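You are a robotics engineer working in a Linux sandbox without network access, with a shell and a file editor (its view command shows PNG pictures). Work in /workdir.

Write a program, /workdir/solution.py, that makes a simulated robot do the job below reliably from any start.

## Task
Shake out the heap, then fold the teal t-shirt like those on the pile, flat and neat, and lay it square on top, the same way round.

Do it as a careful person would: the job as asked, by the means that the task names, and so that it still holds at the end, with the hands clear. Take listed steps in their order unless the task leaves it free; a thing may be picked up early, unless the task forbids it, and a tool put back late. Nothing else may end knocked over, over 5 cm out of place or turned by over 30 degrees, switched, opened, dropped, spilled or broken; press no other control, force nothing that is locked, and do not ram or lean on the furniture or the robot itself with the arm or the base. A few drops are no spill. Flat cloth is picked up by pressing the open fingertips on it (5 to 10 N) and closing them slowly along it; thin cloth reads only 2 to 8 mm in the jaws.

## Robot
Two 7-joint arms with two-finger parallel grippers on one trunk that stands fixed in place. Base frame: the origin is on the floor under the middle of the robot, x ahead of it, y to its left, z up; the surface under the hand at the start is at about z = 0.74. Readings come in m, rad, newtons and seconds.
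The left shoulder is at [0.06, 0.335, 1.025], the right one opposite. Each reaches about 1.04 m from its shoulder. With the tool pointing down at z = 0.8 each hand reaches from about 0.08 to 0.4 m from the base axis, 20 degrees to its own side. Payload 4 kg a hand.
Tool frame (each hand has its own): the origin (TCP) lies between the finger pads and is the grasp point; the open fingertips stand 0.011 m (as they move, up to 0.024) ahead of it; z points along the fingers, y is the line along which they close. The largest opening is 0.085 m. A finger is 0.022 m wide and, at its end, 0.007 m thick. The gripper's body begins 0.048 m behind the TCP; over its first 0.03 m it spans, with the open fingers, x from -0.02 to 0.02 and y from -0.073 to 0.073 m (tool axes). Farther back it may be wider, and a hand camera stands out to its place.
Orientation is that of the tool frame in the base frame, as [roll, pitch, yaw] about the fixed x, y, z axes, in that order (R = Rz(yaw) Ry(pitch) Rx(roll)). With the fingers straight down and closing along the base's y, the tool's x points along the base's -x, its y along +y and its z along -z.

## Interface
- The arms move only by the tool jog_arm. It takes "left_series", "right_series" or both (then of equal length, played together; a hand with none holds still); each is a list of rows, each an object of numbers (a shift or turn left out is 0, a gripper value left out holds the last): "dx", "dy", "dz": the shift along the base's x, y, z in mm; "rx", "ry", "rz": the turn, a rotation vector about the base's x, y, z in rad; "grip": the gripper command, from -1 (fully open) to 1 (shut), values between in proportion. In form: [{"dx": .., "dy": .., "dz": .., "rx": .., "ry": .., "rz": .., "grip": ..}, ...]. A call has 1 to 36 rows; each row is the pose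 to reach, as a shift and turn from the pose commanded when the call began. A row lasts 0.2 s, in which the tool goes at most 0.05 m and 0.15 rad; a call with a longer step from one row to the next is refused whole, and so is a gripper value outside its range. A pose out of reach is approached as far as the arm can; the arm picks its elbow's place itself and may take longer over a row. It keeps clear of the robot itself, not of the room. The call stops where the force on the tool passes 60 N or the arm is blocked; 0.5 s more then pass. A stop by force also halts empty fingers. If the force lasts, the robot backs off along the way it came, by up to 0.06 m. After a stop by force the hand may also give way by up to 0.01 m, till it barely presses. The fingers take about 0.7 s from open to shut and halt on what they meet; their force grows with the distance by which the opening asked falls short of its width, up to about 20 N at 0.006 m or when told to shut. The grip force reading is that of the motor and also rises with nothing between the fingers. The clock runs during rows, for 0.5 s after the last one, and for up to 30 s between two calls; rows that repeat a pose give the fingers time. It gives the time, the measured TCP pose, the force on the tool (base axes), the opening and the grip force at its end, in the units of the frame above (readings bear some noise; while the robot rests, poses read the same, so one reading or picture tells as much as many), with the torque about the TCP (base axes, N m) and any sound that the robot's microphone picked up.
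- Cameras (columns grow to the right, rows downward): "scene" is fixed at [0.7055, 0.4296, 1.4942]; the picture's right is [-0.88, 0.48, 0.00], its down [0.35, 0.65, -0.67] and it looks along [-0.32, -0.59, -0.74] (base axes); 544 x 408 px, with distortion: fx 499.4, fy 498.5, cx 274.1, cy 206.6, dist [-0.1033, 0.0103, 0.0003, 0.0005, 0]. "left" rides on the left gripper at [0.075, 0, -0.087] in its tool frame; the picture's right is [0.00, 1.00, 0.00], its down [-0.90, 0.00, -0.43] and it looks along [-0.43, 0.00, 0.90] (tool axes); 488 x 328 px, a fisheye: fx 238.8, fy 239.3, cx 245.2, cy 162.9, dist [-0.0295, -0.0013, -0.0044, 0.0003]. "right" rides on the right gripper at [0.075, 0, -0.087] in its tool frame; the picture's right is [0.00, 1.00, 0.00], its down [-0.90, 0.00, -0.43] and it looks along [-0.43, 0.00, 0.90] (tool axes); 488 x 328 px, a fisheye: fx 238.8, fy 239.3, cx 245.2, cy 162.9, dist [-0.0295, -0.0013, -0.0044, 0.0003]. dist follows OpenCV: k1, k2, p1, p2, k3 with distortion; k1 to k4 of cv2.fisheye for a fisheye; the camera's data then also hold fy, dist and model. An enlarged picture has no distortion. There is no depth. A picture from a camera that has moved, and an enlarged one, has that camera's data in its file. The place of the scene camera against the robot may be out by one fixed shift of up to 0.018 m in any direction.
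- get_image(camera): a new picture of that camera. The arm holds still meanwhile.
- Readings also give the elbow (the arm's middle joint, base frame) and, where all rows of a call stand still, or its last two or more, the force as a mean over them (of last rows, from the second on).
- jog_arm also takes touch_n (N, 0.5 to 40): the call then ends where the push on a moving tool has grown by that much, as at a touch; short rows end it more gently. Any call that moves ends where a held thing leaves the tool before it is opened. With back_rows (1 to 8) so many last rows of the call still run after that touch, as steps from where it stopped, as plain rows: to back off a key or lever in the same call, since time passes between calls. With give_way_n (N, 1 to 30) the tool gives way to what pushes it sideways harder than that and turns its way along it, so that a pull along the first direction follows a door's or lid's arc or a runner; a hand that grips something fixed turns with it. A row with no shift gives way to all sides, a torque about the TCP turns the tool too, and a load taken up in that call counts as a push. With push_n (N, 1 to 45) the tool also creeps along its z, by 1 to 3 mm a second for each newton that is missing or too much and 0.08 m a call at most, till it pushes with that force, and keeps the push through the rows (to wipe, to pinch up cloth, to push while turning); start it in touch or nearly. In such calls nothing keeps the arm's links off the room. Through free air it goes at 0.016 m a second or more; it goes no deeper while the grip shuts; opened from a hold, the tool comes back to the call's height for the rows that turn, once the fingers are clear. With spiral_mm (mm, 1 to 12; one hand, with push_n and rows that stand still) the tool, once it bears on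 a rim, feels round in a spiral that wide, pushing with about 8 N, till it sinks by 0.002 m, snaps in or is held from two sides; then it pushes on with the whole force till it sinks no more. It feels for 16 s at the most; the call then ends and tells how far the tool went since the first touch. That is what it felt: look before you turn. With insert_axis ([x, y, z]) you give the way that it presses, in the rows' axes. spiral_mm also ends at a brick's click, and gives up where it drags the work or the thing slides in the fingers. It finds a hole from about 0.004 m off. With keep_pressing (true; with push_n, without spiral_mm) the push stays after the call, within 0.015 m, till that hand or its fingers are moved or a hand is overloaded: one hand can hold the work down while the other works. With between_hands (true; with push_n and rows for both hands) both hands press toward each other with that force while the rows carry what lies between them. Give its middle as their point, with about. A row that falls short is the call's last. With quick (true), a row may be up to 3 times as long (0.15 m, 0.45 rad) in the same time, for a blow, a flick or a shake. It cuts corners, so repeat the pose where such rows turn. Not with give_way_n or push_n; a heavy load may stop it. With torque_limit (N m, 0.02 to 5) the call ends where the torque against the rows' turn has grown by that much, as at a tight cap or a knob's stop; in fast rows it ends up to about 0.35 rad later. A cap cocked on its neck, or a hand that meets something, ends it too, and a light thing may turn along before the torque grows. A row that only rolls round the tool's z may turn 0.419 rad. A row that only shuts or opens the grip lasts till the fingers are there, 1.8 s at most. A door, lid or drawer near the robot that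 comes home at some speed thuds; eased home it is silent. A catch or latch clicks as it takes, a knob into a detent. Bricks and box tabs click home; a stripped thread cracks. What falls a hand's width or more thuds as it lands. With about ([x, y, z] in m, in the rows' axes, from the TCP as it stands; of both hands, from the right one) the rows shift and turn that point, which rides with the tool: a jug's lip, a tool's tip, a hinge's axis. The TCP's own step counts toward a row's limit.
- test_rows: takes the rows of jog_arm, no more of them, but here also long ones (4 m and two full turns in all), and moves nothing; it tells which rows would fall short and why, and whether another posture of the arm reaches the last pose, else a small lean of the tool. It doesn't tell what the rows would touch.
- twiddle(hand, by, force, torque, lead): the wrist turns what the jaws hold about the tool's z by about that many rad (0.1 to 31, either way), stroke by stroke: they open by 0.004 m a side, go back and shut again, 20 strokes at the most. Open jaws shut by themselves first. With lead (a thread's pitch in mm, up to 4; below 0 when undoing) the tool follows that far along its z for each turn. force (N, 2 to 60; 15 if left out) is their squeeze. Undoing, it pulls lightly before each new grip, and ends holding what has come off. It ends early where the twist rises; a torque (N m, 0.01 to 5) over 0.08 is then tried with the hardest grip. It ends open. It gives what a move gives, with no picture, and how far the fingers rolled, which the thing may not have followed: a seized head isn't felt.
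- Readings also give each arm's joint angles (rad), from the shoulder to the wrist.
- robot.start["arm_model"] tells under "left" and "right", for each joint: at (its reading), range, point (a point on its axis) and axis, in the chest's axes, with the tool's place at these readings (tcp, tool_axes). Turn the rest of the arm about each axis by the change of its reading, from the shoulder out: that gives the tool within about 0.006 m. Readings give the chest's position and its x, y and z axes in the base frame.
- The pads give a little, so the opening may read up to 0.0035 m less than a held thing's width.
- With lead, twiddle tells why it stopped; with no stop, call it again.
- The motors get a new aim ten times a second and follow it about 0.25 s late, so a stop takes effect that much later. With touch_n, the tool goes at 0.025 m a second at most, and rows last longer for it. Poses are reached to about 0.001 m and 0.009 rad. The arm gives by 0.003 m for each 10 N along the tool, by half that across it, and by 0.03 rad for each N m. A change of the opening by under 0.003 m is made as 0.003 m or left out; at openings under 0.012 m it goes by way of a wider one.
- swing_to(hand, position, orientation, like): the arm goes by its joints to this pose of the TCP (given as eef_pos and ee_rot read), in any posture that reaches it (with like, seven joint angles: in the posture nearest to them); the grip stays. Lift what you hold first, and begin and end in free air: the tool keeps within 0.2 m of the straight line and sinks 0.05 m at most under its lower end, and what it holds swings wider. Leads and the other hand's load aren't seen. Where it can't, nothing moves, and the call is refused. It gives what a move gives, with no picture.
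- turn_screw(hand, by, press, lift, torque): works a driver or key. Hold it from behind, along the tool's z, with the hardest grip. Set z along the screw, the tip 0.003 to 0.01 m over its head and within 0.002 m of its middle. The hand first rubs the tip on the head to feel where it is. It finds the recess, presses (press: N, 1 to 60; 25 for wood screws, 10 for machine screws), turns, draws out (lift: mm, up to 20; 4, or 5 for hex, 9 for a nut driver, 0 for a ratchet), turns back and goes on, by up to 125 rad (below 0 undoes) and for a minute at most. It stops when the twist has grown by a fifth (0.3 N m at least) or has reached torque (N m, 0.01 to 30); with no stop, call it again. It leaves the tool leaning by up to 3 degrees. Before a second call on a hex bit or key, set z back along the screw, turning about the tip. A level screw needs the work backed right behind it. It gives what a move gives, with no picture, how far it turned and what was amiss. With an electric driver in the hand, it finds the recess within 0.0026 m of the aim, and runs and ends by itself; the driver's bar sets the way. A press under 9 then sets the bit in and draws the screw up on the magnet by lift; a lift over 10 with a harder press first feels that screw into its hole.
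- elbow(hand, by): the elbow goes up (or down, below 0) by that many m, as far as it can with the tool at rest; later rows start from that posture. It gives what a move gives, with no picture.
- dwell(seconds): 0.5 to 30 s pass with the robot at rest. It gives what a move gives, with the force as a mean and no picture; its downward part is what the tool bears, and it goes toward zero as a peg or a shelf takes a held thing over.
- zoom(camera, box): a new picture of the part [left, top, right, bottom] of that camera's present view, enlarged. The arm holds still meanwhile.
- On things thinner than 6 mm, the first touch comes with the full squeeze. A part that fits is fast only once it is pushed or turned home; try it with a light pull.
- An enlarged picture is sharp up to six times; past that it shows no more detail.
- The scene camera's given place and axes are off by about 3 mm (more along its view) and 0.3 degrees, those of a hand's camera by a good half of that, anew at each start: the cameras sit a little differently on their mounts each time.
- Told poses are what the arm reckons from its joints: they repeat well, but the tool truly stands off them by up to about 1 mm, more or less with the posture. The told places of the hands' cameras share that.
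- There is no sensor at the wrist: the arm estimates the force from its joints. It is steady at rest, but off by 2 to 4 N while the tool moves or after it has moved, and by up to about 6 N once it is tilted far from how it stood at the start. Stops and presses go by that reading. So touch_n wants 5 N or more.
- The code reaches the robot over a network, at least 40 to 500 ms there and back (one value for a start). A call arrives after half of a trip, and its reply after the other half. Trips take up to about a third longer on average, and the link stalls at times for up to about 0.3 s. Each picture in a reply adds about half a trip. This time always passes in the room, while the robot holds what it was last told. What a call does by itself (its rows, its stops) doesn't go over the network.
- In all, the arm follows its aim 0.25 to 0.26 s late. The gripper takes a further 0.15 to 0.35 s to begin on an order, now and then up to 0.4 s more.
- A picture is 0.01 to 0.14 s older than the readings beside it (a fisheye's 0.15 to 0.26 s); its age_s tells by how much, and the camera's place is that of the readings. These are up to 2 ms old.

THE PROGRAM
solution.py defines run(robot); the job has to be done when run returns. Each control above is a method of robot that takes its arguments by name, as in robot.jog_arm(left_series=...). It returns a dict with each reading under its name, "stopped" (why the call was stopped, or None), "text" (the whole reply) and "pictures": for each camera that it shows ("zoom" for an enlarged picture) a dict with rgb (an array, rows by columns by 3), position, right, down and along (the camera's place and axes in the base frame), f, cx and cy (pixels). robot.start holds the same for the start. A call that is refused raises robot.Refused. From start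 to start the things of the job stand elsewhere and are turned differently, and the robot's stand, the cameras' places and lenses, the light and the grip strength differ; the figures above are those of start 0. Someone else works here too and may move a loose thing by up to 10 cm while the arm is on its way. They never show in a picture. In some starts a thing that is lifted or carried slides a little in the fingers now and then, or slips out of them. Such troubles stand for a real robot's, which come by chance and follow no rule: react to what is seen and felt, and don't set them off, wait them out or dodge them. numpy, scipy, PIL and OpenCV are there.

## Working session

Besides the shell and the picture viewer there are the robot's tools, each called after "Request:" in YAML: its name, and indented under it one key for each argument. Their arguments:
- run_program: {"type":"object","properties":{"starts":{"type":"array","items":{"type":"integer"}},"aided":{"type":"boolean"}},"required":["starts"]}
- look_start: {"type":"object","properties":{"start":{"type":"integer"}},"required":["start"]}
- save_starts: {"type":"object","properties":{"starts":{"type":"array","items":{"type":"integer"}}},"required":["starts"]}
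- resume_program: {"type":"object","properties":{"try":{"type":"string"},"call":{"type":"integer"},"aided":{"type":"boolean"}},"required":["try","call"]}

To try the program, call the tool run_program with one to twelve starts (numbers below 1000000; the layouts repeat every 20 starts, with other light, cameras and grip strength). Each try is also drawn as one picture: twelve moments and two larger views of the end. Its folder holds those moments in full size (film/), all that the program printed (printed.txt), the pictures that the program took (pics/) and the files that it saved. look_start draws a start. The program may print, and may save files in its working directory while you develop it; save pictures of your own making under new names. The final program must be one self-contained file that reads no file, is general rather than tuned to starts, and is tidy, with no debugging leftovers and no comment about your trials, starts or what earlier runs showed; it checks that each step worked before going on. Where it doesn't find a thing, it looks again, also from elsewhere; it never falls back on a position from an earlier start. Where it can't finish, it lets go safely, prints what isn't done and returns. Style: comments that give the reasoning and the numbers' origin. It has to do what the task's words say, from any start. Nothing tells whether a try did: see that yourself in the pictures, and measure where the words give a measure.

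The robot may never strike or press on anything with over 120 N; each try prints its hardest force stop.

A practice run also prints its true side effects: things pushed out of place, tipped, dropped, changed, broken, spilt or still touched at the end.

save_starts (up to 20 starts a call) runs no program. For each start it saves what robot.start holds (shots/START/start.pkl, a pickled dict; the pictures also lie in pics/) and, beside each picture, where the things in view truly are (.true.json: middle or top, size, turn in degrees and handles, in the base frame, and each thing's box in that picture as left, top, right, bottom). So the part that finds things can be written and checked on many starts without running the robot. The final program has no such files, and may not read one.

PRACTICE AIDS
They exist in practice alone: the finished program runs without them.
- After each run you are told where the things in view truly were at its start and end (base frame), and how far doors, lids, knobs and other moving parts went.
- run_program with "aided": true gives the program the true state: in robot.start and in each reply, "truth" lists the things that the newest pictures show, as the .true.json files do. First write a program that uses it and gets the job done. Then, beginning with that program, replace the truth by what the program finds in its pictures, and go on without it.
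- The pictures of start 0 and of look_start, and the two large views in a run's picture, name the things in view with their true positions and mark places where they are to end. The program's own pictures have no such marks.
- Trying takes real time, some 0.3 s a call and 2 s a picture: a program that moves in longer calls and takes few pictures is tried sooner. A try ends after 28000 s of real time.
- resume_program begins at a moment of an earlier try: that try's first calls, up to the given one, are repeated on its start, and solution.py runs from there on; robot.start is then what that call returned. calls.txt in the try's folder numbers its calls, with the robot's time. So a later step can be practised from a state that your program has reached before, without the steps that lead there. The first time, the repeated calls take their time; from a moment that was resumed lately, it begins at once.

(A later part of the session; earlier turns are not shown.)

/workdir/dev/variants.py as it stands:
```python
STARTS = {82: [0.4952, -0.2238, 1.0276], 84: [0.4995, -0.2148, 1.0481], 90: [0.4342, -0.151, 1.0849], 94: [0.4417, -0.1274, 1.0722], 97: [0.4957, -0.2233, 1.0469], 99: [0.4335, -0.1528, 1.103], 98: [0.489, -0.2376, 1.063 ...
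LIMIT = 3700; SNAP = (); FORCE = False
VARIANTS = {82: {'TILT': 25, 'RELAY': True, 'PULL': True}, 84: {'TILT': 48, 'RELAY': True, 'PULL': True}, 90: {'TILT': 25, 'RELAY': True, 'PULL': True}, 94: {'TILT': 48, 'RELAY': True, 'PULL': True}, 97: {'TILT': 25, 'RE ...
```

View /workdir/pics/t.png

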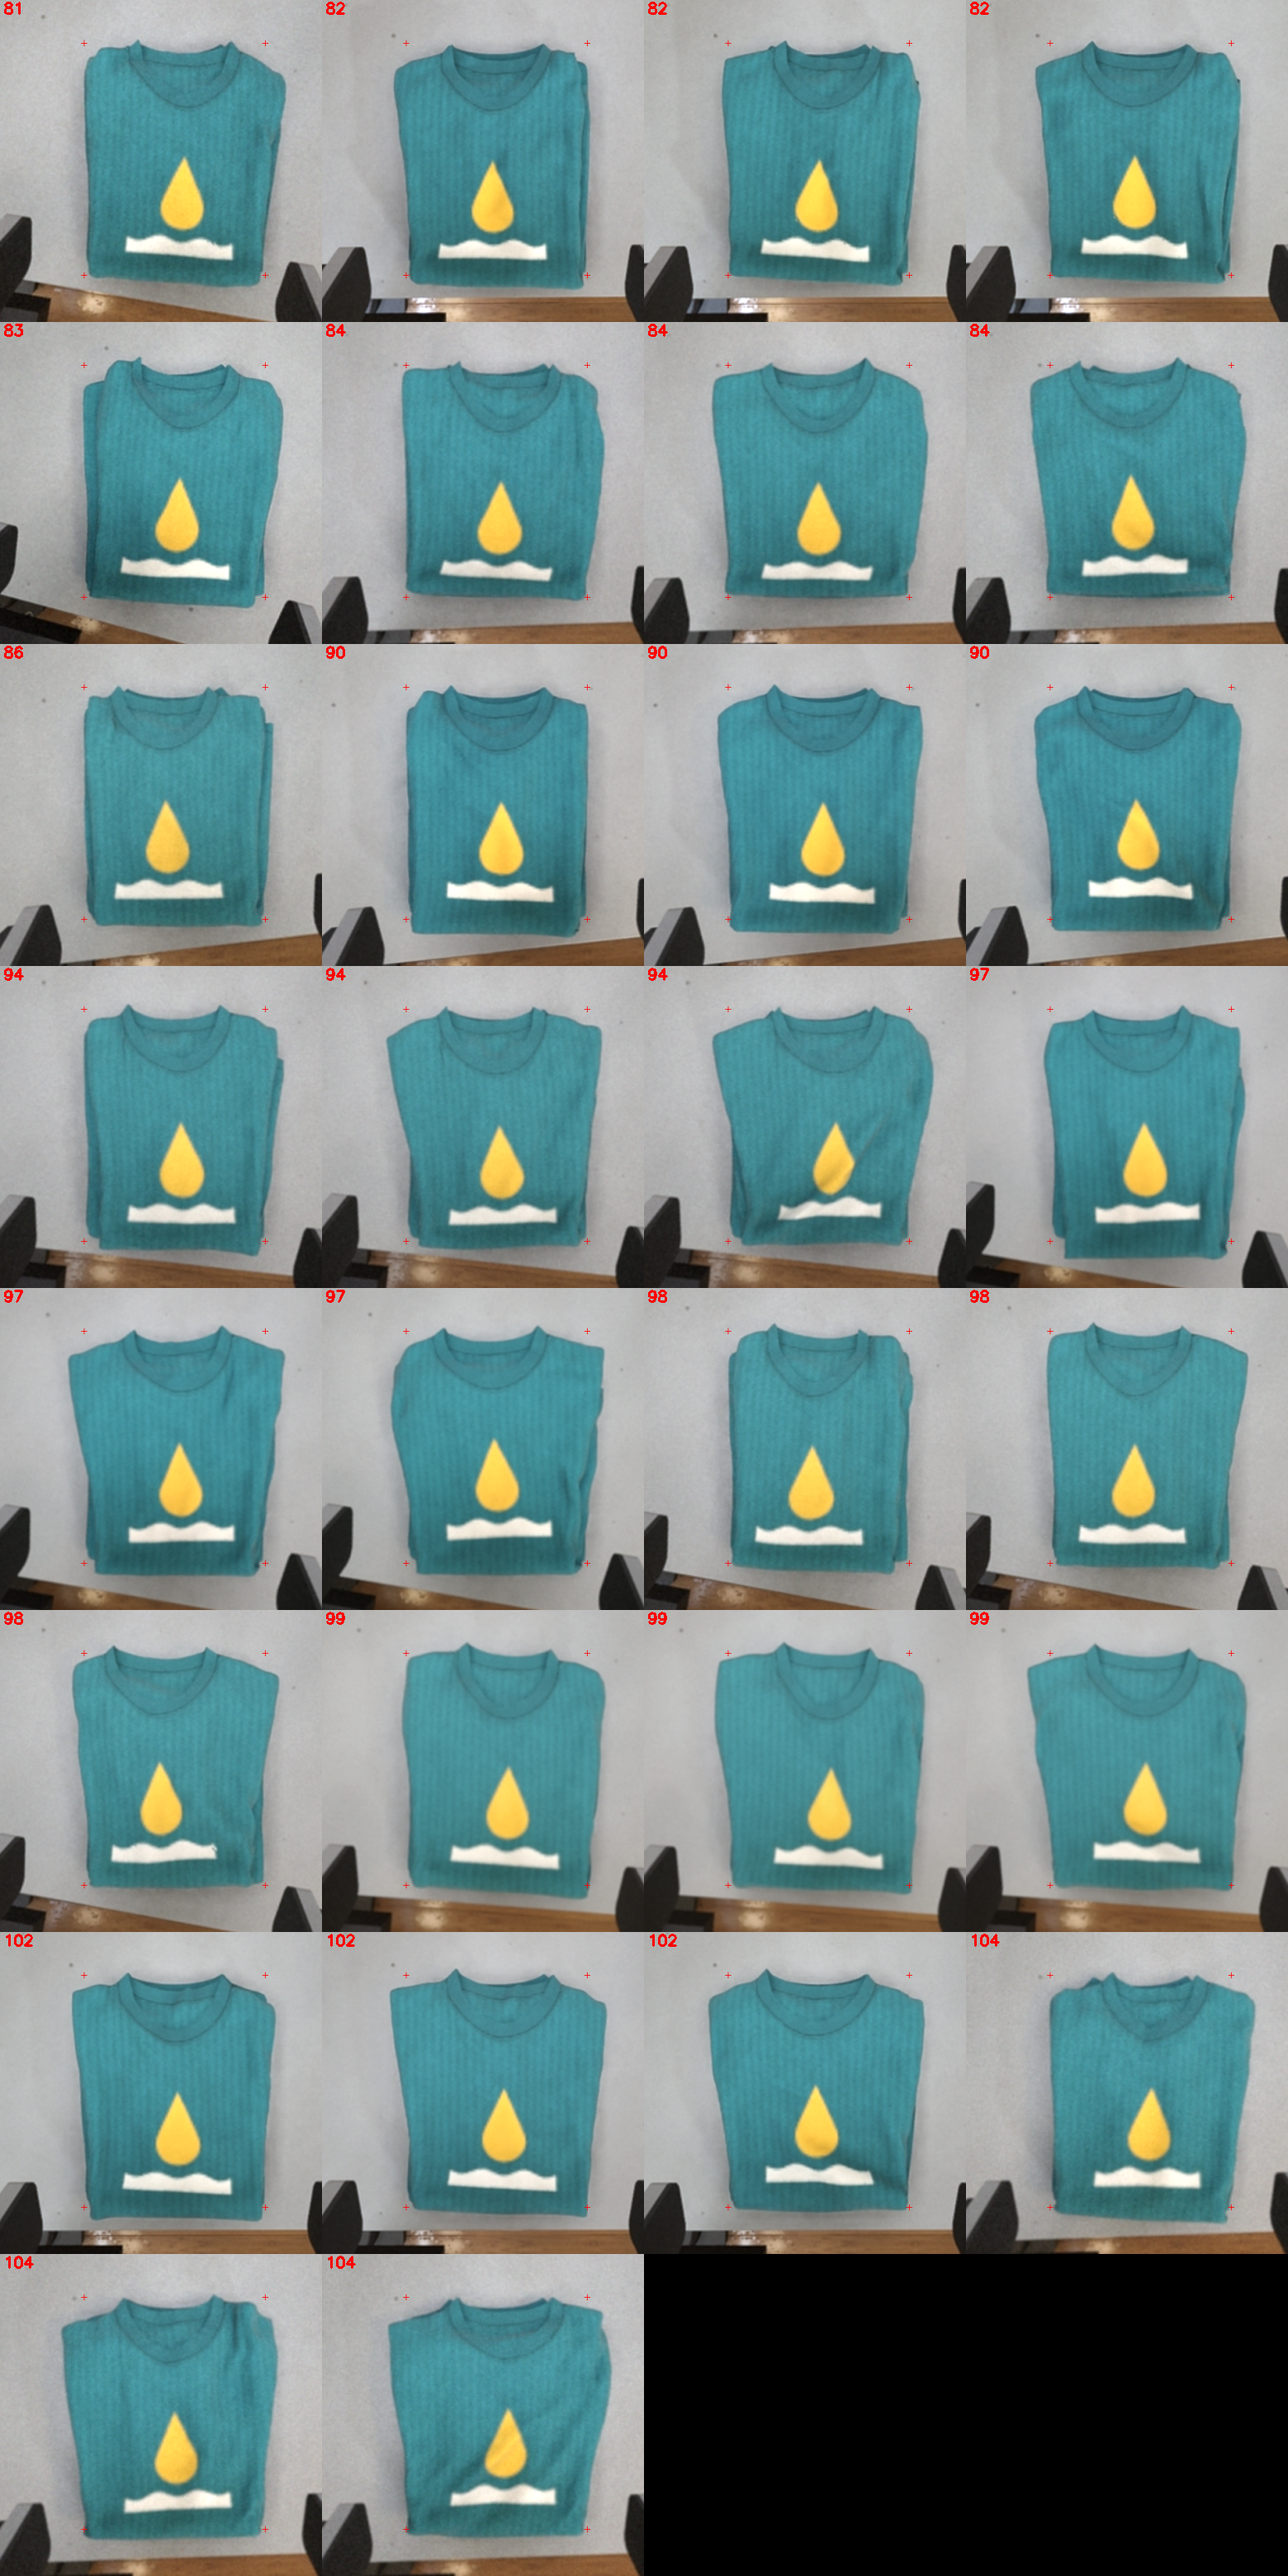

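```bash
cd /workdir && cat dev/m1.py dev/m2.py
```

```text
import cv2
import numpy as np
from scipy import ndimage as ndi
from scipy.spatial.transform import Rotation as Rot

HANDS = L, R = 'left', 'right'
SIDE = {L: 1, R: -1}
OTHER = {L: R, R: L}
SHOULDER = {h: np.array([.06, .335 * SIDE[h], 1.025]) for h in HANDS}
UPPER_ARM, FOREARM = .421, .314
TIP = .023
HAND = .3095 + TIP
TABLE = .739
PILE_TOP = TABLE + .04
LEFT_LIMIT = .175

NEAR, COLLAR, HALF = -.115, .23, .135
BODY = .2275

rad = np.radians


class Miss(Exception):
    """A step did not do what it should."""


def unit(degrees):
    return np.array([np.cos(rad(degrees)), np.sin(rad(degrees))])


def bearing(d):
    return np.degrees(np.arctan2(d[1], d[0]))


def across(d):
    return np.array([-d[1], d[0]])


def length(v):
    return np.linalg.norm(v, axis=-1)


def norm(v):
    return v / length(v)


def wrap(degrees):
    return (degrees + 180) % 360 - 180


class Frame:
    def __init__(self, drop, up):
        self.drop, self.up, self.left, self.yaw = drop, up, across(up), bearing(up)

    def at(self, a, b):
        return self.drop + np.multiply.outer(a, self.up) + np.multiply.outer(b, self.left)

    def local(self, xy):
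        return (xy - self.drop) @ self.up, (xy - self.drop) @ self.left

    def shifted(self, a, b):
        return Frame(self.at(a, b), self.up)


# ---------------------------------------------------------------- seeing

RES = .002
GRID = np.stack(np.meshgrid(np.arange(1.1, .1, -RES), np.arange(.36, -1., -RES), indexing='ij'), -1)


def to_pixel(xy):
    return ((GRID[0, 0] - xy) / RES)[..., ::-1]


def project(cam, points):
    d = points - np.asarray(cam['position'])
    x, y, z = (d @ np.asarray(cam[k]) for k in ('right', 'down', 'along'))
    r = np.hypot(x, y) + 1e-12
    angle = np.arctan2(r, z)
    if cam.get('model') == 'fisheye':
        scale = angle * np.polyval([*cam['dist'][::-1], 1], angle ** 2) / r
    else:
        scale = 1 / np.maximum(z, 1e-6)
    uv = np.stack([cam['f'] * x * scale + cam['cx'], cam.get('fy', cam['f']) * y * scale + cam['cy']], -1)
    return np.where(angle[..., None] < 1.25, uv, -1e3).astype(np.float32)


def tealness(im):
    return (np.minimum(im[..., 1], im[..., 2]) - im[..., 0]) / (im.sum(-1) + 15)


def top_view(cam, z):
    uv = project(cam, np.dstack([GRID, np.full(GRID.shape[:2], z)]))
    im = cv2.GaussianBlur(cv2.remap(cam['rgb'], uv[..., 0], uv[..., 1], cv2.INTER_LINEAR).astype(np.float32), (0, 0), .8)
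    table = im[(abs(GRID[..., 0] - .62) < .38) & (GRID[..., 1] < LEFT_LIMIT) & (im.sum(-1) > 120)]
    table = table[tealness(table) < .04]
    return im * (170 / np.median(table, axis=0)).astype(np.float32) if len(table) else im


def read(im, xy):
    return ndi.map_coordinates(im.astype(np.float32), np.moveaxis(to_pixel(xy)[..., ::-1], -1, 0), order=1)


def fill(polygon):
    m = np.zeros(GRID.shape[:2], np.uint8)
    return cv2.fillPoly(m, [np.round(to_pixel(polygon) * 8).astype(np.int32)], 1, shift=3) > 0


def area(m):
    return m.sum() * RES ** 2


def blobs(m, least):
    labels, _ = ndi.label(m)
    size = np.bincount(labels.ravel())[1:] * RES ** 2
    return [labels == i + 1 for i in np.argsort(-size) if size[i] >= least]


def find_drops(im):
    teal = tealness(im)
    yellow = (im[..., 1] - im[..., 2]) / (im.sum(-1) + 15)
    found = []
    for m in blobs((yellow > .055) & (teal < .01), .0004):
        if area(m) < .008:
            ring = ndi.binary_dilation(m, iterations=6) & ~ndi.binary_dilation(m, iterations=3)
            if (teal[ring] > .05).mean() > .7:
                found.append((m, ring))
    return found


def find_prints(im):
    teal = tealness(im)
    found = []
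    for m, ring in find_drops(im):
        drop = GRID[m].mean(0)
        pale = np.clip(im[..., 0] / np.median(im[ring][:, 0]) - 1.1, 0, 1) * np.clip(1 - teal / np.median(teal[ring]), 0, 1)
        frames = [Frame(drop, unit(a)) for a in range(0, 360, 3)]
        b = np.linspace(-.065, .065, 14)
        lines = read(pale, np.array([[f.at(a, b) for a in (-.069, -.042, -.098)] for f in frames])).mean(-1)
        score = lines @ [1, -.5, -.5]
        if score.max() < .4 or area(m) < .002:
            continue
        frame = frames[np.argmax(score)]
        for _ in range(2):
            a, b = frame.local(GRID)
            band = GRID[(pale > .4) & ~ndi.binary_dilation(m, iterations=3) & (abs(a + .069) < .025) & (abs(b) < .095)]
            up = np.linalg.eigh(np.cov(band.T))[1][:, 0]
            frame = Frame(drop, up * np.sign(up @ frame.up))
            frame = frame.shifted(frame.local(band.mean(0))[0] + .069, 0)
        found.append(frame)
    return found


def rectangle(frame, margin):
    return frame.at(np.array([COLLAR + margin, NEAR - margin]).repeat(2), (HALF + margin) * np.array([1, -1, -1, 1]))


def cloth_mask(cams, pile, heaped=False):
    z = TABLE + .004
    score, seen = [], []
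    for cam in cams:
        im = top_view(cam, z)
        teal = tealness(im)
        dark = (im.sum(-1) < 150) & (teal < .04)
        dark = ndi.binary_dilation(ndi.binary_opening(dark, iterations=3), iterations=5)
        eye, corners = np.asarray(cam['position']), rectangle(pile, .022)
        shade = eye[:2] + (corners - eye[:2]) * (eye[2] - z) / (eye[2] - PILE_TOP)
        seen.append(~dark & ~fill(cv2.convexHull(np.r_[corners, shade].astype(np.float32))[:, 0]))
        level = np.median(teal[teal > .06]) if (teal > .06).any() else .2
        score.append(np.clip(teal / level, 0, 1))
    score, seen = np.array(score), np.array(seen)
    if heaped:
        cloth = np.where(seen, score, 1).min(0) * seen.any(0)
    else:
        cloth = (score * seen).sum(0) / np.maximum(seen.sum(0), 1)
    found = blobs(ndi.binary_opening(cloth > .38), .003)
    return ndi.binary_fill_holes(found[0]) if found else None


STEP = .003


def outline(m):
    contour = max(cv2.findContours(m.astype(np.uint8), cv2.RETR_EXTERNAL, cv2.CHAIN_APPROX_NONE)[0], key=len)[:, 0]
    c = ndi.gaussian_filter1d(GRID[contour[:, 1], contour[:, 0]], 1.2, axis=0, mode='wrap')
    if np.sum(c[:, 0] * np.roll(c[:, 1], -1) - c[:, 1] * np.roll(c[:, 0], -1)) < 0:
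        c = c[::-1]
    c = np.r_[c, c[:1]]
    way = np.r_[0, np.cumsum(length(np.diff(c, axis=0)))]
    return np.stack([np.interp(np.arange(0, way[-1], STEP), way, x) for x in c.T], -1)


def edge(m, start, direction, most=.5):
    steps = np.arange(0, most, .001)
    inside = read(m, np.asarray(start)[..., None, :] + steps[:, None] * direction) > .5
    return (inside * steps).max(-1)


def turns(c, steps):
    return wrap(bearing((np.roll(c, -steps, 0) - c).T) - bearing((c - np.roll(c, steps, 0)).T))


def stretch_of(c, i, j):
    return c[(i + np.arange((j - i) % len(c) + 1)) % len(c)]


def within_reach(xy):
    return (xy[:, 1] < LEFT_LIMIT) & (xy[:, 0] > .225) & (xy[:, 0] < .96)


def best(c, score):
    if not within_reach(c).any():
        raise Miss('the shirt is out of reach')
    return np.argmax(np.where(within_reach(c), score, -np.inf))


def notch(way):
    if len(way) < 3:
        return .1
    hull = cv2.convexHull(np.r_[way, way[[0, -1]] + across(norm(way[-1] - way[0]))].astype(np.float32))
    return max(cv2.pointPolygonTest(hull, p.tolist(), True) for p in way)


def neighbouring_tips(m, ends):
    c = outline(m)
    peak = best(c, c[:, 0] + .06 * np.clip(turns(c, 15) / 90, 0, 1))
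    left, right = (best(c, c @ [-.6, side] - 9 * np.maximum(length(c - end) - .14, 0)) for end, side in zip(ends, (1, -1)))
    cost = {}
    for end, way in (left, stretch_of(c, peak, left)), (right, stretch_of(c, right, peak)):
        cost[end] = length(c[peak] - c[end]) + 8 * notch(way[way[:, 0] > ends[0][0] + .09])
    return c[peak], c[min(cost, key=cost.get)]


def find_hems(m):
    c = outline(m)
    n = len(c)
    turn = turns(c, 20)
    corners = np.flatnonzero((turn > 45) & (turn == ndi.maximum_filter1d(turn, 31, mode='wrap')))
    found = []
    for i in corners:
        for j in corners:
            width = length(c[j] - c[i])
            if not .33 < width < .5:
                continue
            along = norm(c[j] - c[i])
            inward = across(along)
            bow = abs((stretch_of(c, i, j) - c[i]) @ inward).max()
            angles = np.array([wrap(bearing(c[i - 70] - c[i]) - bearing(along)),
                               wrap(bearing(-along) - bearing(c[(j + 70) % n] - c[j]))])
            body = c[i] + np.linspace(.06, width - .06, 9)[:, None, None] * along + np.linspace(.04, .24, 6)[:, None] * inward
            if bow < .035 and abs(angles - 92).max() < 28 and read(m, body).mean() > .9:
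                found.append((abs(width - .45) / 4 + bow + abs(angles - 90).mean() / 1500, c[i], c[j]))
    return found


def corner_spot(m, corner, out, side):
    near = GRID[m & (length(GRID - corner) < .12)]
    margins = HEM_INSET * out, SIDE_INSET * side, .7 * (HEM_INSET * out + SIDE_INSET * side)
    good = near[np.all([read(m, near + margin) > .5 for margin in margins], 0)]
    return good[best(good, good @ (1.5 * out + side))]


def tip_spot(m, tip, depth=.02):
    cloth = GRID[m]
    inward = norm(cloth[length(cloth - tip) < .045].mean(0) - tip)
    return tip + depth * inward, inward


def sides(m, frame, a):
    return np.array([edge(m, frame.at(a, 0), SIDE[h] * frame.left) for h in HANDS])


def ends(m, frame, b, middle=.15):
    return [middle + s * edge(m, frame.at(middle, b), s * frame.up, .7) for s in (-1, 1)]


def centre_line(m, first, last):
    frame = Frame(GRID[m].mean(0), unit(0))
    for _ in range(3):
        a = np.median(ends(m, frame, np.linspace(-.1, .1, 9), 0)[1]) - np.linspace(first, last, 12)
        slope, offset = np.polyfit(a, [.5, -.5] @ sides(m, frame, a), 1)
        frame = Frame(frame.at(0, offset), norm(frame.up + slope * frame.left))
    return frame.shifted(ends(m, frame, np.linspace(-.11, .11, 45), 0)[0].min(), 0)


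def collar_offset(m, frame):
    def lopsided(shift):
        top = ends(m, frame, shift + np.linspace(-.14, .14, 57))[0]
        return np.minimum(abs(top - top[::-1]), .015).mean()

    return min(np.arange(-.04, .041, .002), key=lopsided)

# ---------------------------------------------------------------- moving

def tool(head, tilt, roll=0.):
    angles = np.stack(np.broadcast_arrays(roll, -tilt, head), -1)
    return Rot.from_euler('zyz', angles, degrees=True) * Rot.from_matrix(np.diag([1., -1, -1]))


def fingers(rotation):
    return rotation.as_matrix()[:, 2]


def radial(hand, xy):
    return bearing(xy[:2] - SHOULDER[hand][:2])


def wrist(hand, tip, head, tilt):
    t = rad(np.atleast_1d(tilt))
    along = np.c_[np.outer(np.sin(t), unit(head)), -np.cos(t)]
    return tip - HAND * along - SHOULDER[hand], along


def lean(hand, tip, head, tilt, far=.705):
    tilts = np.arange(-50, 125, .5)
    w, along = wrist(hand, tip, head, tilts)
    d = length(w)
    bend = np.arccos((w * along).sum(1) / d) - np.arccos(np.clip((d * d + FOREARM ** 2 - UPPER_ARM ** 2) / (2 * d * FOREARM), -1, 1))
    trouble = np.maximum(d - far, 0) + np.maximum(.28 - d, 0) + .2 * np.maximum(bend - 1.88, 0)
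    return tilts[np.argmin(abs(tilts - tilt) + 1e4 * trouble)]


def heading(hand, xy, direction):
    r = radial(hand, xy)
    limit = np.interp(length(xy - SHOULDER[hand][:2]), [.33, .4, .68, .76, .9], [20, 90, 90, 40, 15])
    return r + np.clip((bearing(direction) - r + 90) % 180 - 90, -limit, limit)


def chain(model, joints):
    turn, shift, axes, points = np.eye(3), np.array([0, 0, 1.025]), [], []
    for axis, point, zero, q in zip(np.array(model['axis']), np.array(model['point']), model['at'], joints):
        axes.append(turn @ axis)
        points.append(turn @ point + shift)
        joint = Rot.from_rotvec(axis * (q - zero)).as_matrix()
        shift, turn = shift + turn @ (point - joint @ point), turn @ joint
    return turn @ model['tcp'] + shift, Rot.from_matrix(turn @ np.array(model['tool_axes']).T), np.array(axes), np.array(points)


def posture(model, hand, tip, rotation, swivel):
    reach = tip - HAND * fingers(rotation) - SHOULDER[hand]
    n, d = norm(reach), min(length(reach), .73)
    up = norm([0, 0, 1] - n * n[2])
    a = (UPPER_ARM ** 2 + d * d - FOREARM ** 2) / (2 * d)
    elbow = SHOULDER[hand] + n * a + np.sqrt(UPPER_ARM ** 2 - a * a) * (unit(swivel) @ [up, np.cross(up, n) * SIDE[hand]])
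    q = np.array([-.3, .9, -.8, 1.4, .7, 1.3, -.6])
    for _ in range(60):
        tcp, now, axes, points = chain(model, q)
        error = np.r_[tip - TIP * fingers(rotation) - tcp, .3 * (rotation * now.inv()).as_rotvec(), .4 * (elbow - points[3])]
        jacobian = np.vstack([np.cross(axes, tcp - points).T, .3 * axes.T,
                              .4 * np.cross(axes, points[3] - points).T * (np.arange(7) < 3)])
        step = np.linalg.solve(jacobian.T @ jacobian + 1e-3 * np.eye(7), jacobian.T @ error)
        q += step * min(1, .15 / (abs(step).max() + 1e-9))
    return (q + np.pi) % (2 * np.pi) - np.pi


def at(xy, z, head=None, tilt=None, roll=None, width=None):
    return dict(tip=np.array([xy[0], xy[1], z], float), head=head, tilt=tilt, roll=roll, width=width)


def pair(x, y, z, span, tilt, turn=0):
    return {h: at([x, y] + SIDE[h] * span / 2 * unit(90 + turn), z, .4 * turn - 20 * SIDE[h], tilt) for h in HANDS}


def jaws(hands, width, rows=1):
    return dict({h: dict(width=width) for h in hands}, rows=rows)


def let_go(hands, width=.025):
    return [jaws(hands, width * k) for k in (.33, .66, 1)]


def pause(rows):
    return dict(rows=rows)


class Arms:
    def __init__(self, robot):
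        self.robot, self.last, self.angles, self.held = robot, robot.start, {}, set()

    def tcp(self, hand):
        return np.array(self.last[hand + '_eef_pos'])

    def rotation(self, hand):
        return Rot.from_euler('xyz', self.last[hand + '_ee_rot'])

    def tip(self, hand):
        return self.tcp(hand) + TIP * fingers(self.rotation(hand))

    def span(self):
        return length(self.tip(L) - self.tip(R))

    def holds(self, hand):
        return .001 < self.last[hand + '_width'] < .02

    def state(self, hand):
        if hand not in self.angles:
            m = self.rotation(hand).as_matrix()
            head = bearing([-m[1, 1], m[0, 1]])
            self.angles[hand] = np.r_[head, bearing([-m[2, 2], m[:2, 2] @ unit(head)]), 0]
        return np.r_[self.tip(hand), self.angles[hand]]

    def up(self, hands, dz):
        return {h: at(self.tip(h), self.tip(h)[2] + dz) for h in hands}

    def plan(self, legs, step, turn):
        now = {h: self.state(h) for leg in legs for h in leg if h in HANDS}
        paths = {h: [] for h in now}
        share = np.linspace(0, 1, 41)[:, None]
        for leg in legs:
            dense, cost = {}, np.zeros(len(share) - 1)
            for h, start in now.items():
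                goal, end = leg.get(h, {}), start.copy()
                if 'tip' in goal:
                    end[:3] = goal['tip']
                    if goal['head'] is not None:
                        end[3], end[5] = goal['head'], goal['roll'] or 0
                    end[4] = lean(h, end[:3], end[3], end[4] if goal['tilt'] is None else goal['tilt'], leg.get('far', .705))
                poses = start + share * (end - start)
                if 'tip' in goal:
                    poses[1:-1, 4] = [lean(h, p[:3], p[3], p[4], leg.get('far', .715)) for p in poses[1:-1]]
                rotations = tool(*poses[:, 3:].T)
                angle = (rotations[1:] * rotations[:-1].inv()).magnitude()
                way = length(np.diff(poses[:, :3], axis=0)) + TIP * angle
                cost = np.max([cost, way / leg.get('step', step), angle / turn], axis=0)
                dense[h], now[h] = poses, end
            spent = np.r_[0, np.cumsum(cost + 1e-6)]
            rows = max(leg.get('rows', 1), int(np.ceil(spent[-1] - 1e-3)))
            for h in now:
                paths[h] += [(np.array([np.interp(spent[-1] * i / rows, spent, x) for x in dense[h].T]), leg.get(h, {}).get('width'))
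                             for i in range(1, rows + 1)]
        return paths

    def row(self, hand, pose, width):
        rotation = tool(*pose[3:])
        shift = (pose[:3] - TIP * fingers(rotation) - self.tcp(hand)) * 1000
        turn = (rotation * self.rotation(hand).inv()).as_rotvec()
        row = dict(zip(('dx', 'dy', 'dz', 'rx', 'ry', 'rz'), map(float, [*shift, *turn])))
        if width is not None:
            row['grip'] = float(np.clip(1 - 2 * width / .085, -1, 1))
        return row

    def go(self, *legs, step=.045, turn=.135, short=.02, **options):
        paths = self.plan(legs, step, turn)
        for first in range(0, len(next(iter(paths.values()))), 36):
            part = {h: path[first:first + 36] for h, path in paths.items()}
            self.last = self.robot.jog_arm(**{h + '_series': [self.row(h, *r) for r in p] for h, p in part.items()}, **options)
            for h, p in part.items():
                self.angles[h] = min((pose for pose, _ in p[::-1]), key=lambda pose: round(
                    (tool(*pose[3:]) * self.rotation(h).inv()).magnitude(), 1) + round(length(pose[:3] - self.tip(h)), 2))[3:]
                if any(width for _, width in p):
                    self.held.discard(h)
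            if not all(map(self.holds, self.held)):
                raise Miss('the shirt slipped out of the fingers')
            if self.last['stopped'] and 'touch_n' in options:
                return
            if self.last['stopped'] or max(length(self.tip(h) - p[-1][0][:3]) for h, p in part.items()) > short:
                raise Miss('a move ended early: %s' % (self.last['stopped'] or 'out of reach'))

    def fast(self, *legs):
        self.go(*legs, step=.09, turn=.28, quick=True)

    def swing(self, hand, goal, swivel=35):
        angles = np.r_[goal['head'], lean(hand, goal['tip'], goal['head'], goal['tilt']), goal['roll'] or 0]
        rotation = tool(*angles)
        if length(self.tip(hand) - goal['tip']) > .005 or (rotation * self.rotation(hand).inv()).magnitude() > .03:
            like = posture(self.robot.start['arm_model'][hand], hand, goal['tip'], rotation, swivel)
            self.last = self.robot.swing_to(hand=hand, position=(goal['tip'] - TIP * fingers(rotation)).tolist(),
                                            orientation=rotation.as_euler('xyz').tolist(), like=like.tolist())
        self.angles[hand] = angles

    def picture(self, camera):
        return self.robot.get_image(camera=camera)['pictures'][camera]

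    def pinch(self, spots, width=.03, crossed=False, least=.001):
        low = {}
        for h, spot in spots.items():
            tilt = lean(h, spot['tip'] + [0, 0, .01], spot['head'], spot['tilt'])
            forward = .011 * np.cos(rad(tilt)) * np.clip(tilt / 20, -1, 1)
            low[h] = dict(spot, tilt=tilt, tip=spot['tip'] + [*forward * unit(spot['head']), .007 * abs(np.sin(rad(tilt)))])

        def level(dz, opening=None, **more):
            return dict({h: dict(s, tip=s['tip'] + [0, 0, dz], width=opening) for h, s in low.items()}, **more)

        for h in spots:
            self.swing(h, level(.16)[h], 50 if crossed and h == R else 35)
        for sink, opening, enough in (SINK, width, least), (SINK + .0025, width + .012, .001):
            self.fast(level(.07, opening), level(.018, step=.04), level(.004 - sink), level(-sink),
                      *[level(.0005 * k - sink, opening * (1 - k / 4)) for k in (1, 2, 3, 4)], level(.008 - sink, rows=2))
            self.held |= {h for h in low if self.holds(h) and self.last[h + '_width'] > enough}
            low = {h: dict(s, tip=s['tip'] + s.get('deeper', 0)) for h, s in low.items() if h not in self.held}
            if not low:
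                return
            self.fast(*let_go(low))
        raise Miss('the fingers got no cloth')

    def stretch(self, most=.78):
        apart = norm(self.tip(L) - self.tip(R)) * max(most - self.span(), .01) / 2
        ends = {h: self.tip(h) + SIDE[h] * apart for h in HANDS}
        self.go({h: at(p, p[2]) for h, p in ends.items()}, step=.005, touch_n=6)
        return self.span()
```

```bash
cd /workdir && cat dev/hooks.py; cat dev/mk.sh; cat dev/setvar.py; ls runs | tail -30
```

```text
# ======== practice hooks (not part of the final program)
import time, json, sys
_T0 = time.time(); _N = [0]; _LOG = open('log.txt', 'w')
def _f(v): return str(np.round(np.asarray(v, float)).astype(int).tolist()).replace(' ', '')
def _log(*a): print(*a, file=_LOG, flush=True)
def _say(*a): print(*a, flush=True); _log(*a)
class _Spy:
    def __init__(s, r): s.r = r; s.start = r.start; s.Refused = r.Refused; s.tee = None; s.last = r.start
    def __getattr__(s, name):
        def call(**k):
            _N[0] += 1; fr = sys._getframe(1); names = []
            while fr and len(names) < 4:
                if fr.f_code.co_name not in ('go', 'fast', '<listcomp>', '<dictcomp>'): names.append(fr.f_code.co_name)
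                fr = fr.f_back
            res = getattr(s.r, name)(**k)
            if 'left_eef_pos' in res: s.last = res
            if name in ('jog_arm', 'swing_to'):
                extra = [l[:170] for l in res['text'].split('\n') if l and not l.startswith(('clock', 'left_', 'right_', 'chest', 'truth', 'left joints', 'right joints')) and 'stops so far' not in l]
                _log(_N[0], name[:5], '<'.join(names[:2]), 't=%.0f/%.0f' % (res['clock'], time.time() - _T0), *['%s%s w%.1f F%.0f q%.1f,%.1f' % (h[0], _f(np.array(res[h + '_eef_pos']) * 1e3), res[h + '_width'] * 1e3, res[h + '_contact_force'][2], res[h + '_joint angles'][0], res[h + '_joint angles'][6]) for h in HANDS], extra or '')
            if name == 'jog_arm' and names[0] in SNAP: s.r.get_image(camera='scene'); _log('   snap', names[0])
            for t in res.get('truth') or []:
                if 'neck' in t and name == 'get_image': s.tee = t; json.dump(t, open('truth%03d.json' % _N[0], 'w'))
            return res
        return call
_J = [None]; _IM = [None, '']
def _mark(ps):
    if _IM[0] is None: return
    for p in ps: cv2.circle(_IM[0], tuple(np.round(to_pixel(np.asarray(p[:2]))).astype(int).tolist()), 5, (255, 0, 0), 2)
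    cv2.imwrite(_IM[1], _IM[0][..., ::-1])
_mask0 = cloth_mask
def cloth_mask(cams, pile, heaped=False):
    m = _mask0(cams, pile, heaped); v = [top_view(c, TABLE + .004) for c in cams]
    im = v[-1] if len(v) == 1 else np.where((v[1].sum(-1) < 150)[..., None] & (tealness(v[1]) < .04)[..., None], v[0], v[1])
    _IM[0] = np.clip(im * 1.15, 0, 255).astype(np.uint8).copy(); _IM[1] = 'look%03d.png' % _N[0]
    if m is not None:
        cv2.polylines(_IM[0], [to_pixel(outline(m)).round().astype(np.int32)], True, (255, 0, 255)); np.savez_compressed('mask%03d.npz' % _N[0], m=m)
    _mark([]); t = _J[0].arms.robot.tee
    if t: _log('   TRUE', _f(np.array(t['own_corners'] + [t['neck']])[:, :2] * 1e3), t['lies_open'])
    return m
_pinch0 = Arms.pinch
def _pinch(s, spots, *a, **k):
    if not _J[0].on_pile: _mark([v['tip'] for v in spots.values()])
    return _pinch0(s, spots, *a, **k)
Arms.pinch = _pinch
_stretch0 = Arms.stretch
def _stretch(s, *a):
    d = _stretch0(s, *a); _log('  span %.3f' % d); _STORY.append('%.0f' % (d * 1e3)); return d
Arms.stretch = _stretch
_STORY = []
def _note(s, tag, *things): _log('  ', tag, *[_f(np.asarray(t) * (1e3 if np.max(np.abs(t)) < .7 else 1)) for t in things])
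Job.note = _note
def _told(name):
    f0 = getattr(Job, name)
    def f(s, *a, **k):
        _STORY.append('%s@%d' % (name, _N[0])); _log('==', name); return f0(s, *a, **k)
    setattr(Job, name, f)
for _n in 'shake_out lay_from_hem turn_over hang_by fold_side fold_over lay_on_pile recover take_back'.split(): _told(_n)
_fop0 = Job.check_pile
def _fop(s):
    try:
        _fop0(s); _say('CHECK OK')
        if FORCE: raise Miss('forced')
    finally:
        cam = s.cams[0]; c = project(cam, np.r_[s.pile.at(.055, 0), PILE_TOP]); x, y = int(c[0]), int(np.clip(c[1], 135, 193))
        z = s.arms.robot.zoom(camera='right', box=[x - 135, y - 135, x + 135, y + 135])['pictures']['zoom']
        A, B = np.meshgrid(np.arange(.295, -.185, -.001), np.arange(.26, -.22, -.001), indexing='ij')
        uv = project(z, np.dstack([s.pile.at(A, B), np.full_like(A, PILE_TOP + .01)])); im = cv2.remap(z['rgb'], uv[..., 0], uv[..., 1], cv2.INTER_LINEAR)
        im = np.clip(im * (190 / np.median(im[:20].reshape(-1, 3), axis=0)), 0, 255).astype(np.uint8)
        for a in COLLAR, NEAR:
            for b in HALF, -HALF: cv2.drawMarker(im, (int((.26 - b) * 1e3), int((.295 - a) * 1e3)), (255, 0, 0), cv2.MARKER_CROSS, 9)
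        cv2.imwrite('pile%03d.png' % _N[0], im[..., ::-1]); t = s.arms.robot.tee
        if t: _log('   TRUE', _f(np.array(s.pile.local(np.array(t['own_corners'] + [t['neck']])[:, :2])).T * 1e3), _f(np.array(s.pile.local(np.array(t['corners'])[:, :2])).T * 1e3), t['top_z'])
def _try(s):
    try: _fop(s)
    except Miss as e: _say('CHECK', e)
def _lean(s):
    w = sides(s.seen[1], s.pile, np.linspace(.11, .17, 4)).mean(1); w0 = sides(s.seen[1], s.pile, np.linspace(-.08, -.04, 3)).mean(1)
    return .85 * (max(w[0], .138) - max(w[1], .138)), .85 * (max(w0[0], .134) - max(w0[1], .134)), w
def _extra(s):
    _try(s); goal, span, aside, turn = s.placed
    if RELAY and s.seen[0]:
        far, near, w = _lean(s); here = goal.shifted(-.019, 0); to_drop = here.local(s.seen[0][0].drop)[0]
        _say('relay', _f([far * 1e3, near * 1e3, to_drop * 1e3])); s.carry(here, span, PILE_TOP, to_drop, aside - near, turn - np.degrees((far - near) / .24)); _try(s)
    if PULL:
        far, near, w = _lean(s); sg = 1 if w[0] > w[1] else -1; a = s.arms; e = max(w.max(), .138)
        b = sg * (min(e - .272, -w.min() if w.min() > .138 else 0) + .008); xy = s.pile.at(.12, b); d = max(e - .138 - .012, 0)
        _say('pull', _f([sg * e * 1e3, b * 1e3, d * 1e3])); a.pinch({R: at(xy, PILE_TOP + .002, s.pile.yaw, 0)}, .036)
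        to = s.pile.at(.12, b - sg * d); a.go({R: at(to, PILE_TOP + .016)}, *let_go([R]), step=.01); s.clear([R]); _try(s)
Job.check_pile = _extra 
_init0 = Job.__init__
def _init(s, r): _J[0] = s; _init0(s, r)
Job.__init__ = _init
_look0 = Job.look
def _look(s, *a, **k):
    if _TAKEN[0] > 1 or time.time() - _T0 > LIMIT + 900 * (sys._getframe(1).f_code.co_name != 'spread'): raise SystemExit
    _TAKEN[0] *= 2
    m = _look0(s, *a, **k)
    if _TAKEN[0]: raise SystemExit
    return m
Job.look = _look
_TAKEN = [0]; _tb0 = Job.take_back
def _tb(s):
    if not FORCE: raise SystemExit
    _TAKEN[0] = 1; _tb0(s)
Job.take_back = _tb
_run0 = run
def run(robot):
    layout = min(STARTS, key=lambda s: length(np.array(STARTS[s]) - robot.start['right_eef_pos']))
    globals().update(VARIANTS.get(layout, {})); _say('variant', layout, VARIANTS.get(layout))
    try: _run0(_Spy(robot))
    except SystemExit: _say('time limit')
    finally: _say(*_STORY, 'calls', _N[0], 'real %.0f' % (time.time() - _T0))

cd /workdir; cat dev/m1.py dev/m2.py dev/m3.py > dev/clean.py; cat dev/clean.py dev/hooks.py dev/variants.py > solution.py
import pickle,sys
def write(variants,limit=3800,snap=(),force=False):
    S={s:[round(float(v),4) for v in pickle.load(open(f'/workdir/shots/{s}/start.pkl','rb'))['right_eef_pos']] for s in variants}
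    open('/workdir/dev/variants.py','w').write(f'STARTS = {S}\nLIMIT = {limit}; SNAP = {snap!r}; FORCE = {force}\nVARIANTS = {variants!r}\n')
021_start17
021_start18
021_start2
021_start4
021_start7
021_start8
023_start60
023_start62
023_start64
023_start67
023_start68
023_start70
023_start71
023_start72
023_start74
023_start75
023_start78
023_start79
025_start102
025_start104
025_start81
025_start82
025_start83
025_start84
025_start86
025_start90
025_start94
025_start97
025_start98
025_start99
```

```bash
cd /workdir && for s in 99 104; do echo == $s; head -24 runs/025_start$s/log.txt | cut -c1-330; done; grep -l take_back runs/*/log.txt
```

```text
== 99
variant 99 {'TILT': 48, 'RELAY': True, 'PULL': True}
1 jog_a clear<look t=1/1 l[426,174,1091] w85.2 F0 q-0.0,2.6 r[434,-153,1103] w85.2 F0 q0.0,2.6 
2 swing swing<look t=12/10 l[426,174,1091] w85.2 F0 q-0.0,2.6 r[339,-180,1371] w85.2 F1 q-0.7,-0.9 
3 swing swing<look t=23/20 l[340,140,1370] w85.2 F1 q-0.4,-0.9 r[340,-180,1371] w85.2 F-0 q-0.7,-0.9 
6 swing swing<look_down t=28/27 l[340,140,1370] w85.2 F-1 q-0.4,-0.9 r[379,-627,1221] w85.2 F1 q-1.9,0.5 
   TRUE [[372,-118],[519,-111],[400,-244],[420,-58],[633,-152]] 0.13
== shake_out
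8 swing swing<pinch t=33/32 l[340,140,1370] w85.2 F1 q-0.4,-0.9 r[414,-224,922] w85.2 F2 q-0.5,-0.8 
9 jog_a pinch<_pinch t=37/81 l[340,140,1370] w85.2 F1 q-0.4,-0.9 r[414,-224,768] w4.0 F1 q-0.2,-1.1 
10 jog_a streak<shake_out t=46/242 l[340,140,1370] w85.2 F1 q-0.4,-0.9 r[506,-148,1220] w3.6 F-2 q-1.2,-0.5 ['stopped in row 26 (right hand): the force on the tool passed its limit at 60 N (the readings are from after the stop); the commanded pose is now the measured one']
== recover
11 jog_a recover<f t=47/256 l[340,140,1370] w85.2 F1 q-0.4,-0.9 r[506,-148,1220] w3.6 F-1 q-1.2,-0.5 
12 jog_a recover<f t=50/297 l[340,140,1370] w85.2 F-1 q-0.4,-0.9 r[497,-62,902] w3.6 F1 q-0.0,-0.8 
13 jog_a recover<f t=52/321 l[340,140,1370] w40.4 F1 q-0.4,-0.9 r[497,-61,902] w39.6 F2 q-0.0,-0.8 
14 jog_a clear<look t=54/341 l[340,141,1370] w85.2 F1 q-0.4,-0.9 r[497,-62,902] w85.2 F1 q-0.0,-0.8 
15 swing swing<look t=57/374 l[340,140,1370] w85.2 F-0 q-0.4,-0.9 r[339,-180,1370] w85.2 F0 q-0.7,-0.9 
   TRUE [[552,53],[632,-122],[420,-47],[643,-28],[522,-96]] 0.16
== shake_out
18 swing swing<pinch t=62/380 l[507,69,921] w85.2 F0 q0.1,0.1 r[339,-180,1370] w85.2 F-0 q-0.7,-0.9 
19 jog_a pinch<_pinch t=70/526 l[508,67,772] w7.2 F6 q0.1,-0.0 r[339,-180,1370] w85.2 F0 q-0.7,-0.9 
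20 jog_a streak<shake_out t=80/681 l[296,85,950] w6.5 F1 q-0.1,-0.2 r[339,-180,1370] w85.2 F1 q-0.8,-0.9 
   TRUE [[459,-68],[443,-12],[260,66],[525,44],[400,-15]] 0.15
22 swing swing<pinch t=85/734 l[297,85,950] w6.5 F-0 q-0.1,-0.2 r[545,0,922] w85.2 F1 q0.3,-1.5 
23 jog_a pinch<_pinch t=89/796 l[297,85,950] w6.5 F2 q-0.1,-0.2 r[545,0,769] w6.0 F3 q0.3,-1.6 
== 104
variant 104 {'TILT': 25, 'RELAY': True, 'PULL': True}
1 jog_a clear<look t=1/1 l[491,231,1032] w85.3 F0 q-0.3,2.6 r[512,-181,1018] w85.3 F0 q-0.2,2.5 
2 swing swing<look t=12/7 l[491,231,1032] w85.3 F0 q-0.3,2.6 r[340,-180,1370] w85.3 F-2 q-0.7,-0.9 
3 swing swing<look t=22/16 l[339,140,1370] w85.3 F1 q-0.4,-0.9 r[340,-180,1370] w85.3 F-1 q-0.7,-0.9 
6 swing swing<look_down t=27/24 l[339,140,1370] w85.3 F1 q-0.4,-0.9 r[397,-542,1221] w85.3 F-0 q-1.9,0.2 
   TRUE [[372,-118],[519,-111],[400,-244],[419,-58],[633,-152]] 0.13
== shake_out
8 swing swing<pinch t=32/30 l[340,140,1370] w85.3 F1 q-0.4,-0.9 r[418,-225,922] w85.3 F1 q-0.5,-0.8 
9 jog_a pinch<_pinch t=36/64 l[340,140,1370] w85.3 F1 q-0.4,-0.9 r[418,-225,768] w4.4 F-1 q-0.2,-1.1 
10 jog_a streak<shake_out t=38/100 l[339,140,1370] w85.3 F0 q-0.3,-0.9 r[440,-207,917] w4.4 F-1 q-0.4,-0.8 ['stopped in row 4 (right hand): the force on the tool passed its limit at 60 N (the readings are from after the stop); the commanded pose is now the measured one']
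== recover
11 jog_a recover<f t=39/127 l[340,140,1370] w85.3 F1 q-0.4,-0.9 r[440,-207,917] w4.4 F-0 q-0.4,-0.8 
12 jog_a recover<f t=41/168 l[339,140,1370] w85.3 F1 q-0.4,-0.9 r[496,-61,902] w4.0 F-0 q-0.0,-0.8 
13 jog_a recover<f t=42/187 l[340,140,1370] w39.7 F0 q-0.4,-0.9 r[496,-62,902] w39.9 F0 q-0.0,-0.8 
14 jog_a clear<look t=44/209 l[340,140,1370] w84.8 F1 q-0.4,-0.9 r[496,-62,902] w85.3 F1 q-0.0,-0.8 
15 swing swing<look t=48/226 l[340,140,1370] w84.8 F1 q-0.4,-0.9 r[340,-180,1370] w85.3 F0 q-0.7,-0.9 
   TRUE [[371,-119],[523,-127],[493,-72],[420,-59],[613,-172]] 0.15
== shake_out
18 swing swing<pinch t=52/232 l[340,140,1370] w84.8 F0 q-0.4,-0.9 r[402,-125,922] w85.3 F-0 q-0.2,-0.7 
19 jog_a pinch<_pinch t=61/362 l[340,140,1370] w84.8 F1 q-0.4,-0.9 r[403,-124,770] w6.1 F4 q-0.0,-1.0 
20 jog_a streak<shake_out t=70/500 l[340,140,1370] w84.8 F1 q-0.4,-0.9 r[326,-242,952] w4.4 F0 q-1.2,-0.5 
   TRUE [[303,-231],[455,-166],[685,-28],[295,-268],[488,-153]] 0.21
22 swing swing<pinch t=74/543 l[685,-24,921] w84.8 F2 q0.5,-1.5 r[326,-242,951] w4.4 F0 q-1.2,-0.5 
23 jog_a pinch<_pinch t=83/651 l[689,-21,769] w3.6 F2 q0.4,-1.4 r[326,-242,952] w4.4 F0 q-1.2,-0.5 
runs/021_start2/log.txt
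```

```bash
cd /workdir && for d in runs/025_*; do echo $d; tail -n 4 $d/printed.txt | cut -c1-600; done
```

```text
runs/025_start102
CHECK OK
pull [-157,146,7]
CHECK the shirt sticks out beyond the pile
shake_out@7 774 hang_by@28 646 lay_from_hem@40 483 fold_side@55 fold_side@64 fold_over@73 lay_on_pile@83 calls 114 real 3300
runs/025_start104
CHECK the shirt sticks out beyond the pile
pull [165,-140,15]
CHECK the shirt sticks out beyond the pile
shake_out@7 recover@10 shake_out@17 780 hang_by@38 670 lay_from_hem@50 474 hang_by@65 527 turn_over@70 lay_from_hem@77 485 hang_by@90 556 lay_from_hem@102 493 fold_side@117 fold_side@126 fold_over@135 lay_on_pile@145 calls 176 real 4597
runs/025_start81
variant 81 {'TILT': 48, 'RELAY': False, 'PULL': False}
CHECK the shirt sticks out beyond the pile
shake_out@7 736 hang_by@28 468 hang_by@40 563 hang_by@52 702 turn_over@57 lay_from_hem@64 464 hang_by@77 519 lay_from_hem@89 483 fold_side@104 fold_side@113 fold_over@122 lay_on_pile@132 calls 145 real 4020
runs/025_start82
CHECK OK
pull [-147,134,0]
CHECK OK
shake_out@7 778 hang_by@28 654 lay_from_hem@40 448 fold_side@53 fold_side@62 fold_over@71 lay_on_pile@81 calls 112 real 3264
runs/025_start83
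variant 83 {'TILT': 48, 'RELAY': False, 'PULL': False}
CHECK OK
shake_out@7 778 hang_by@28 650 lay_from_hem@40 449 hang_by@53 537 turn_over@58 lay_from_hem@65 474 hang_by@78 487 lay_from_hem@90 489 fold_side@105 fold_side@114 fold_over@123 lay_on_pile@133 calls 146 real 4095
runs/025_start84
CHECK OK
pull [-157,148,7]
CHECK the shirt sticks out beyond the pile
shake_out@7 716 lay_from_hem@28 452 fold_side@41 fold_side@50 fold_over@59 lay_on_pile@69 calls 100 real 2924
runs/025_start86
variant 86 {'TILT': 48, 'RELAY': False, 'PULL': False}
CHECK OK
shake_out@7 778 hang_by@28 674 lay_from_hem@40 467 hang_by@55 550 turn_over@60 lay_from_hem@67 483 hang_by@80 518 lay_from_hem@92 486 hang_by@107 599 lay_from_hem@119 486 fold_side@134 fold_side@143 fold_over@152 lay_on_pile@162 calls 175 real 4389
runs/025_start90
CHECK OK
pull [-151,139,1]
CHECK OK
shake_out@7 764 hang_by@28 594 lay_from_hem@40 477 fold_side@55 fold_side@64 fold_over@73 lay_on_pile@83 calls 114 real 3518
runs/025_start94
CHECK the shirt sticks out beyond the pile
pull [157,-142,7]
CHECK the shirt does not lie square on the pile
shake_out@7 771 hang_by@28 603 lay_from_hem@40 474 fold_side@55 fold_side@64 fold_over@73 lay_on_pile@83 calls 114 real 3526
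runs/025_start97
CHECK OK
pull [-156,145,5]
CHECK OK
shake_out@7 778 hang_by@28 662 lay_from_hem@40 461 fold_side@53 fold_side@62 fold_over@71 lay_on_pile@81 calls 112 real 3363
runs/025_start98
CHECK OK
pull [-152,130,2]
CHECK the shirt does not lie square on the pile
shake_out@7 777 hang_by@28 494 hang_by@40 312 hang_by@52 355 hang_by@64 583 hang_by@76 562 turn_over@81 lay_from_hem@88 489 hang_by@101 475 lay_from_hem@113 462 fold_side@126 fold_side@135 fold_over@144 lay_on_pile@154 calls 185 real 4594
runs/025_start99
CHECK OK
pull [-154,146,3]
CHECK the shirt sticks out beyond the pile
shake_out@7 recover@10 shake_out@17 477 hang_by@38 303 hang_by@50 368 hang_by@62 546 hang_by@74 561 turn_over@79 lay_from_hem@86 467 hang_by@99 534 lay_from_hem@111 457 fold_side@126 fold_side@135 fold_over@144 lay_on_pile@154 calls 185 real 4675
```

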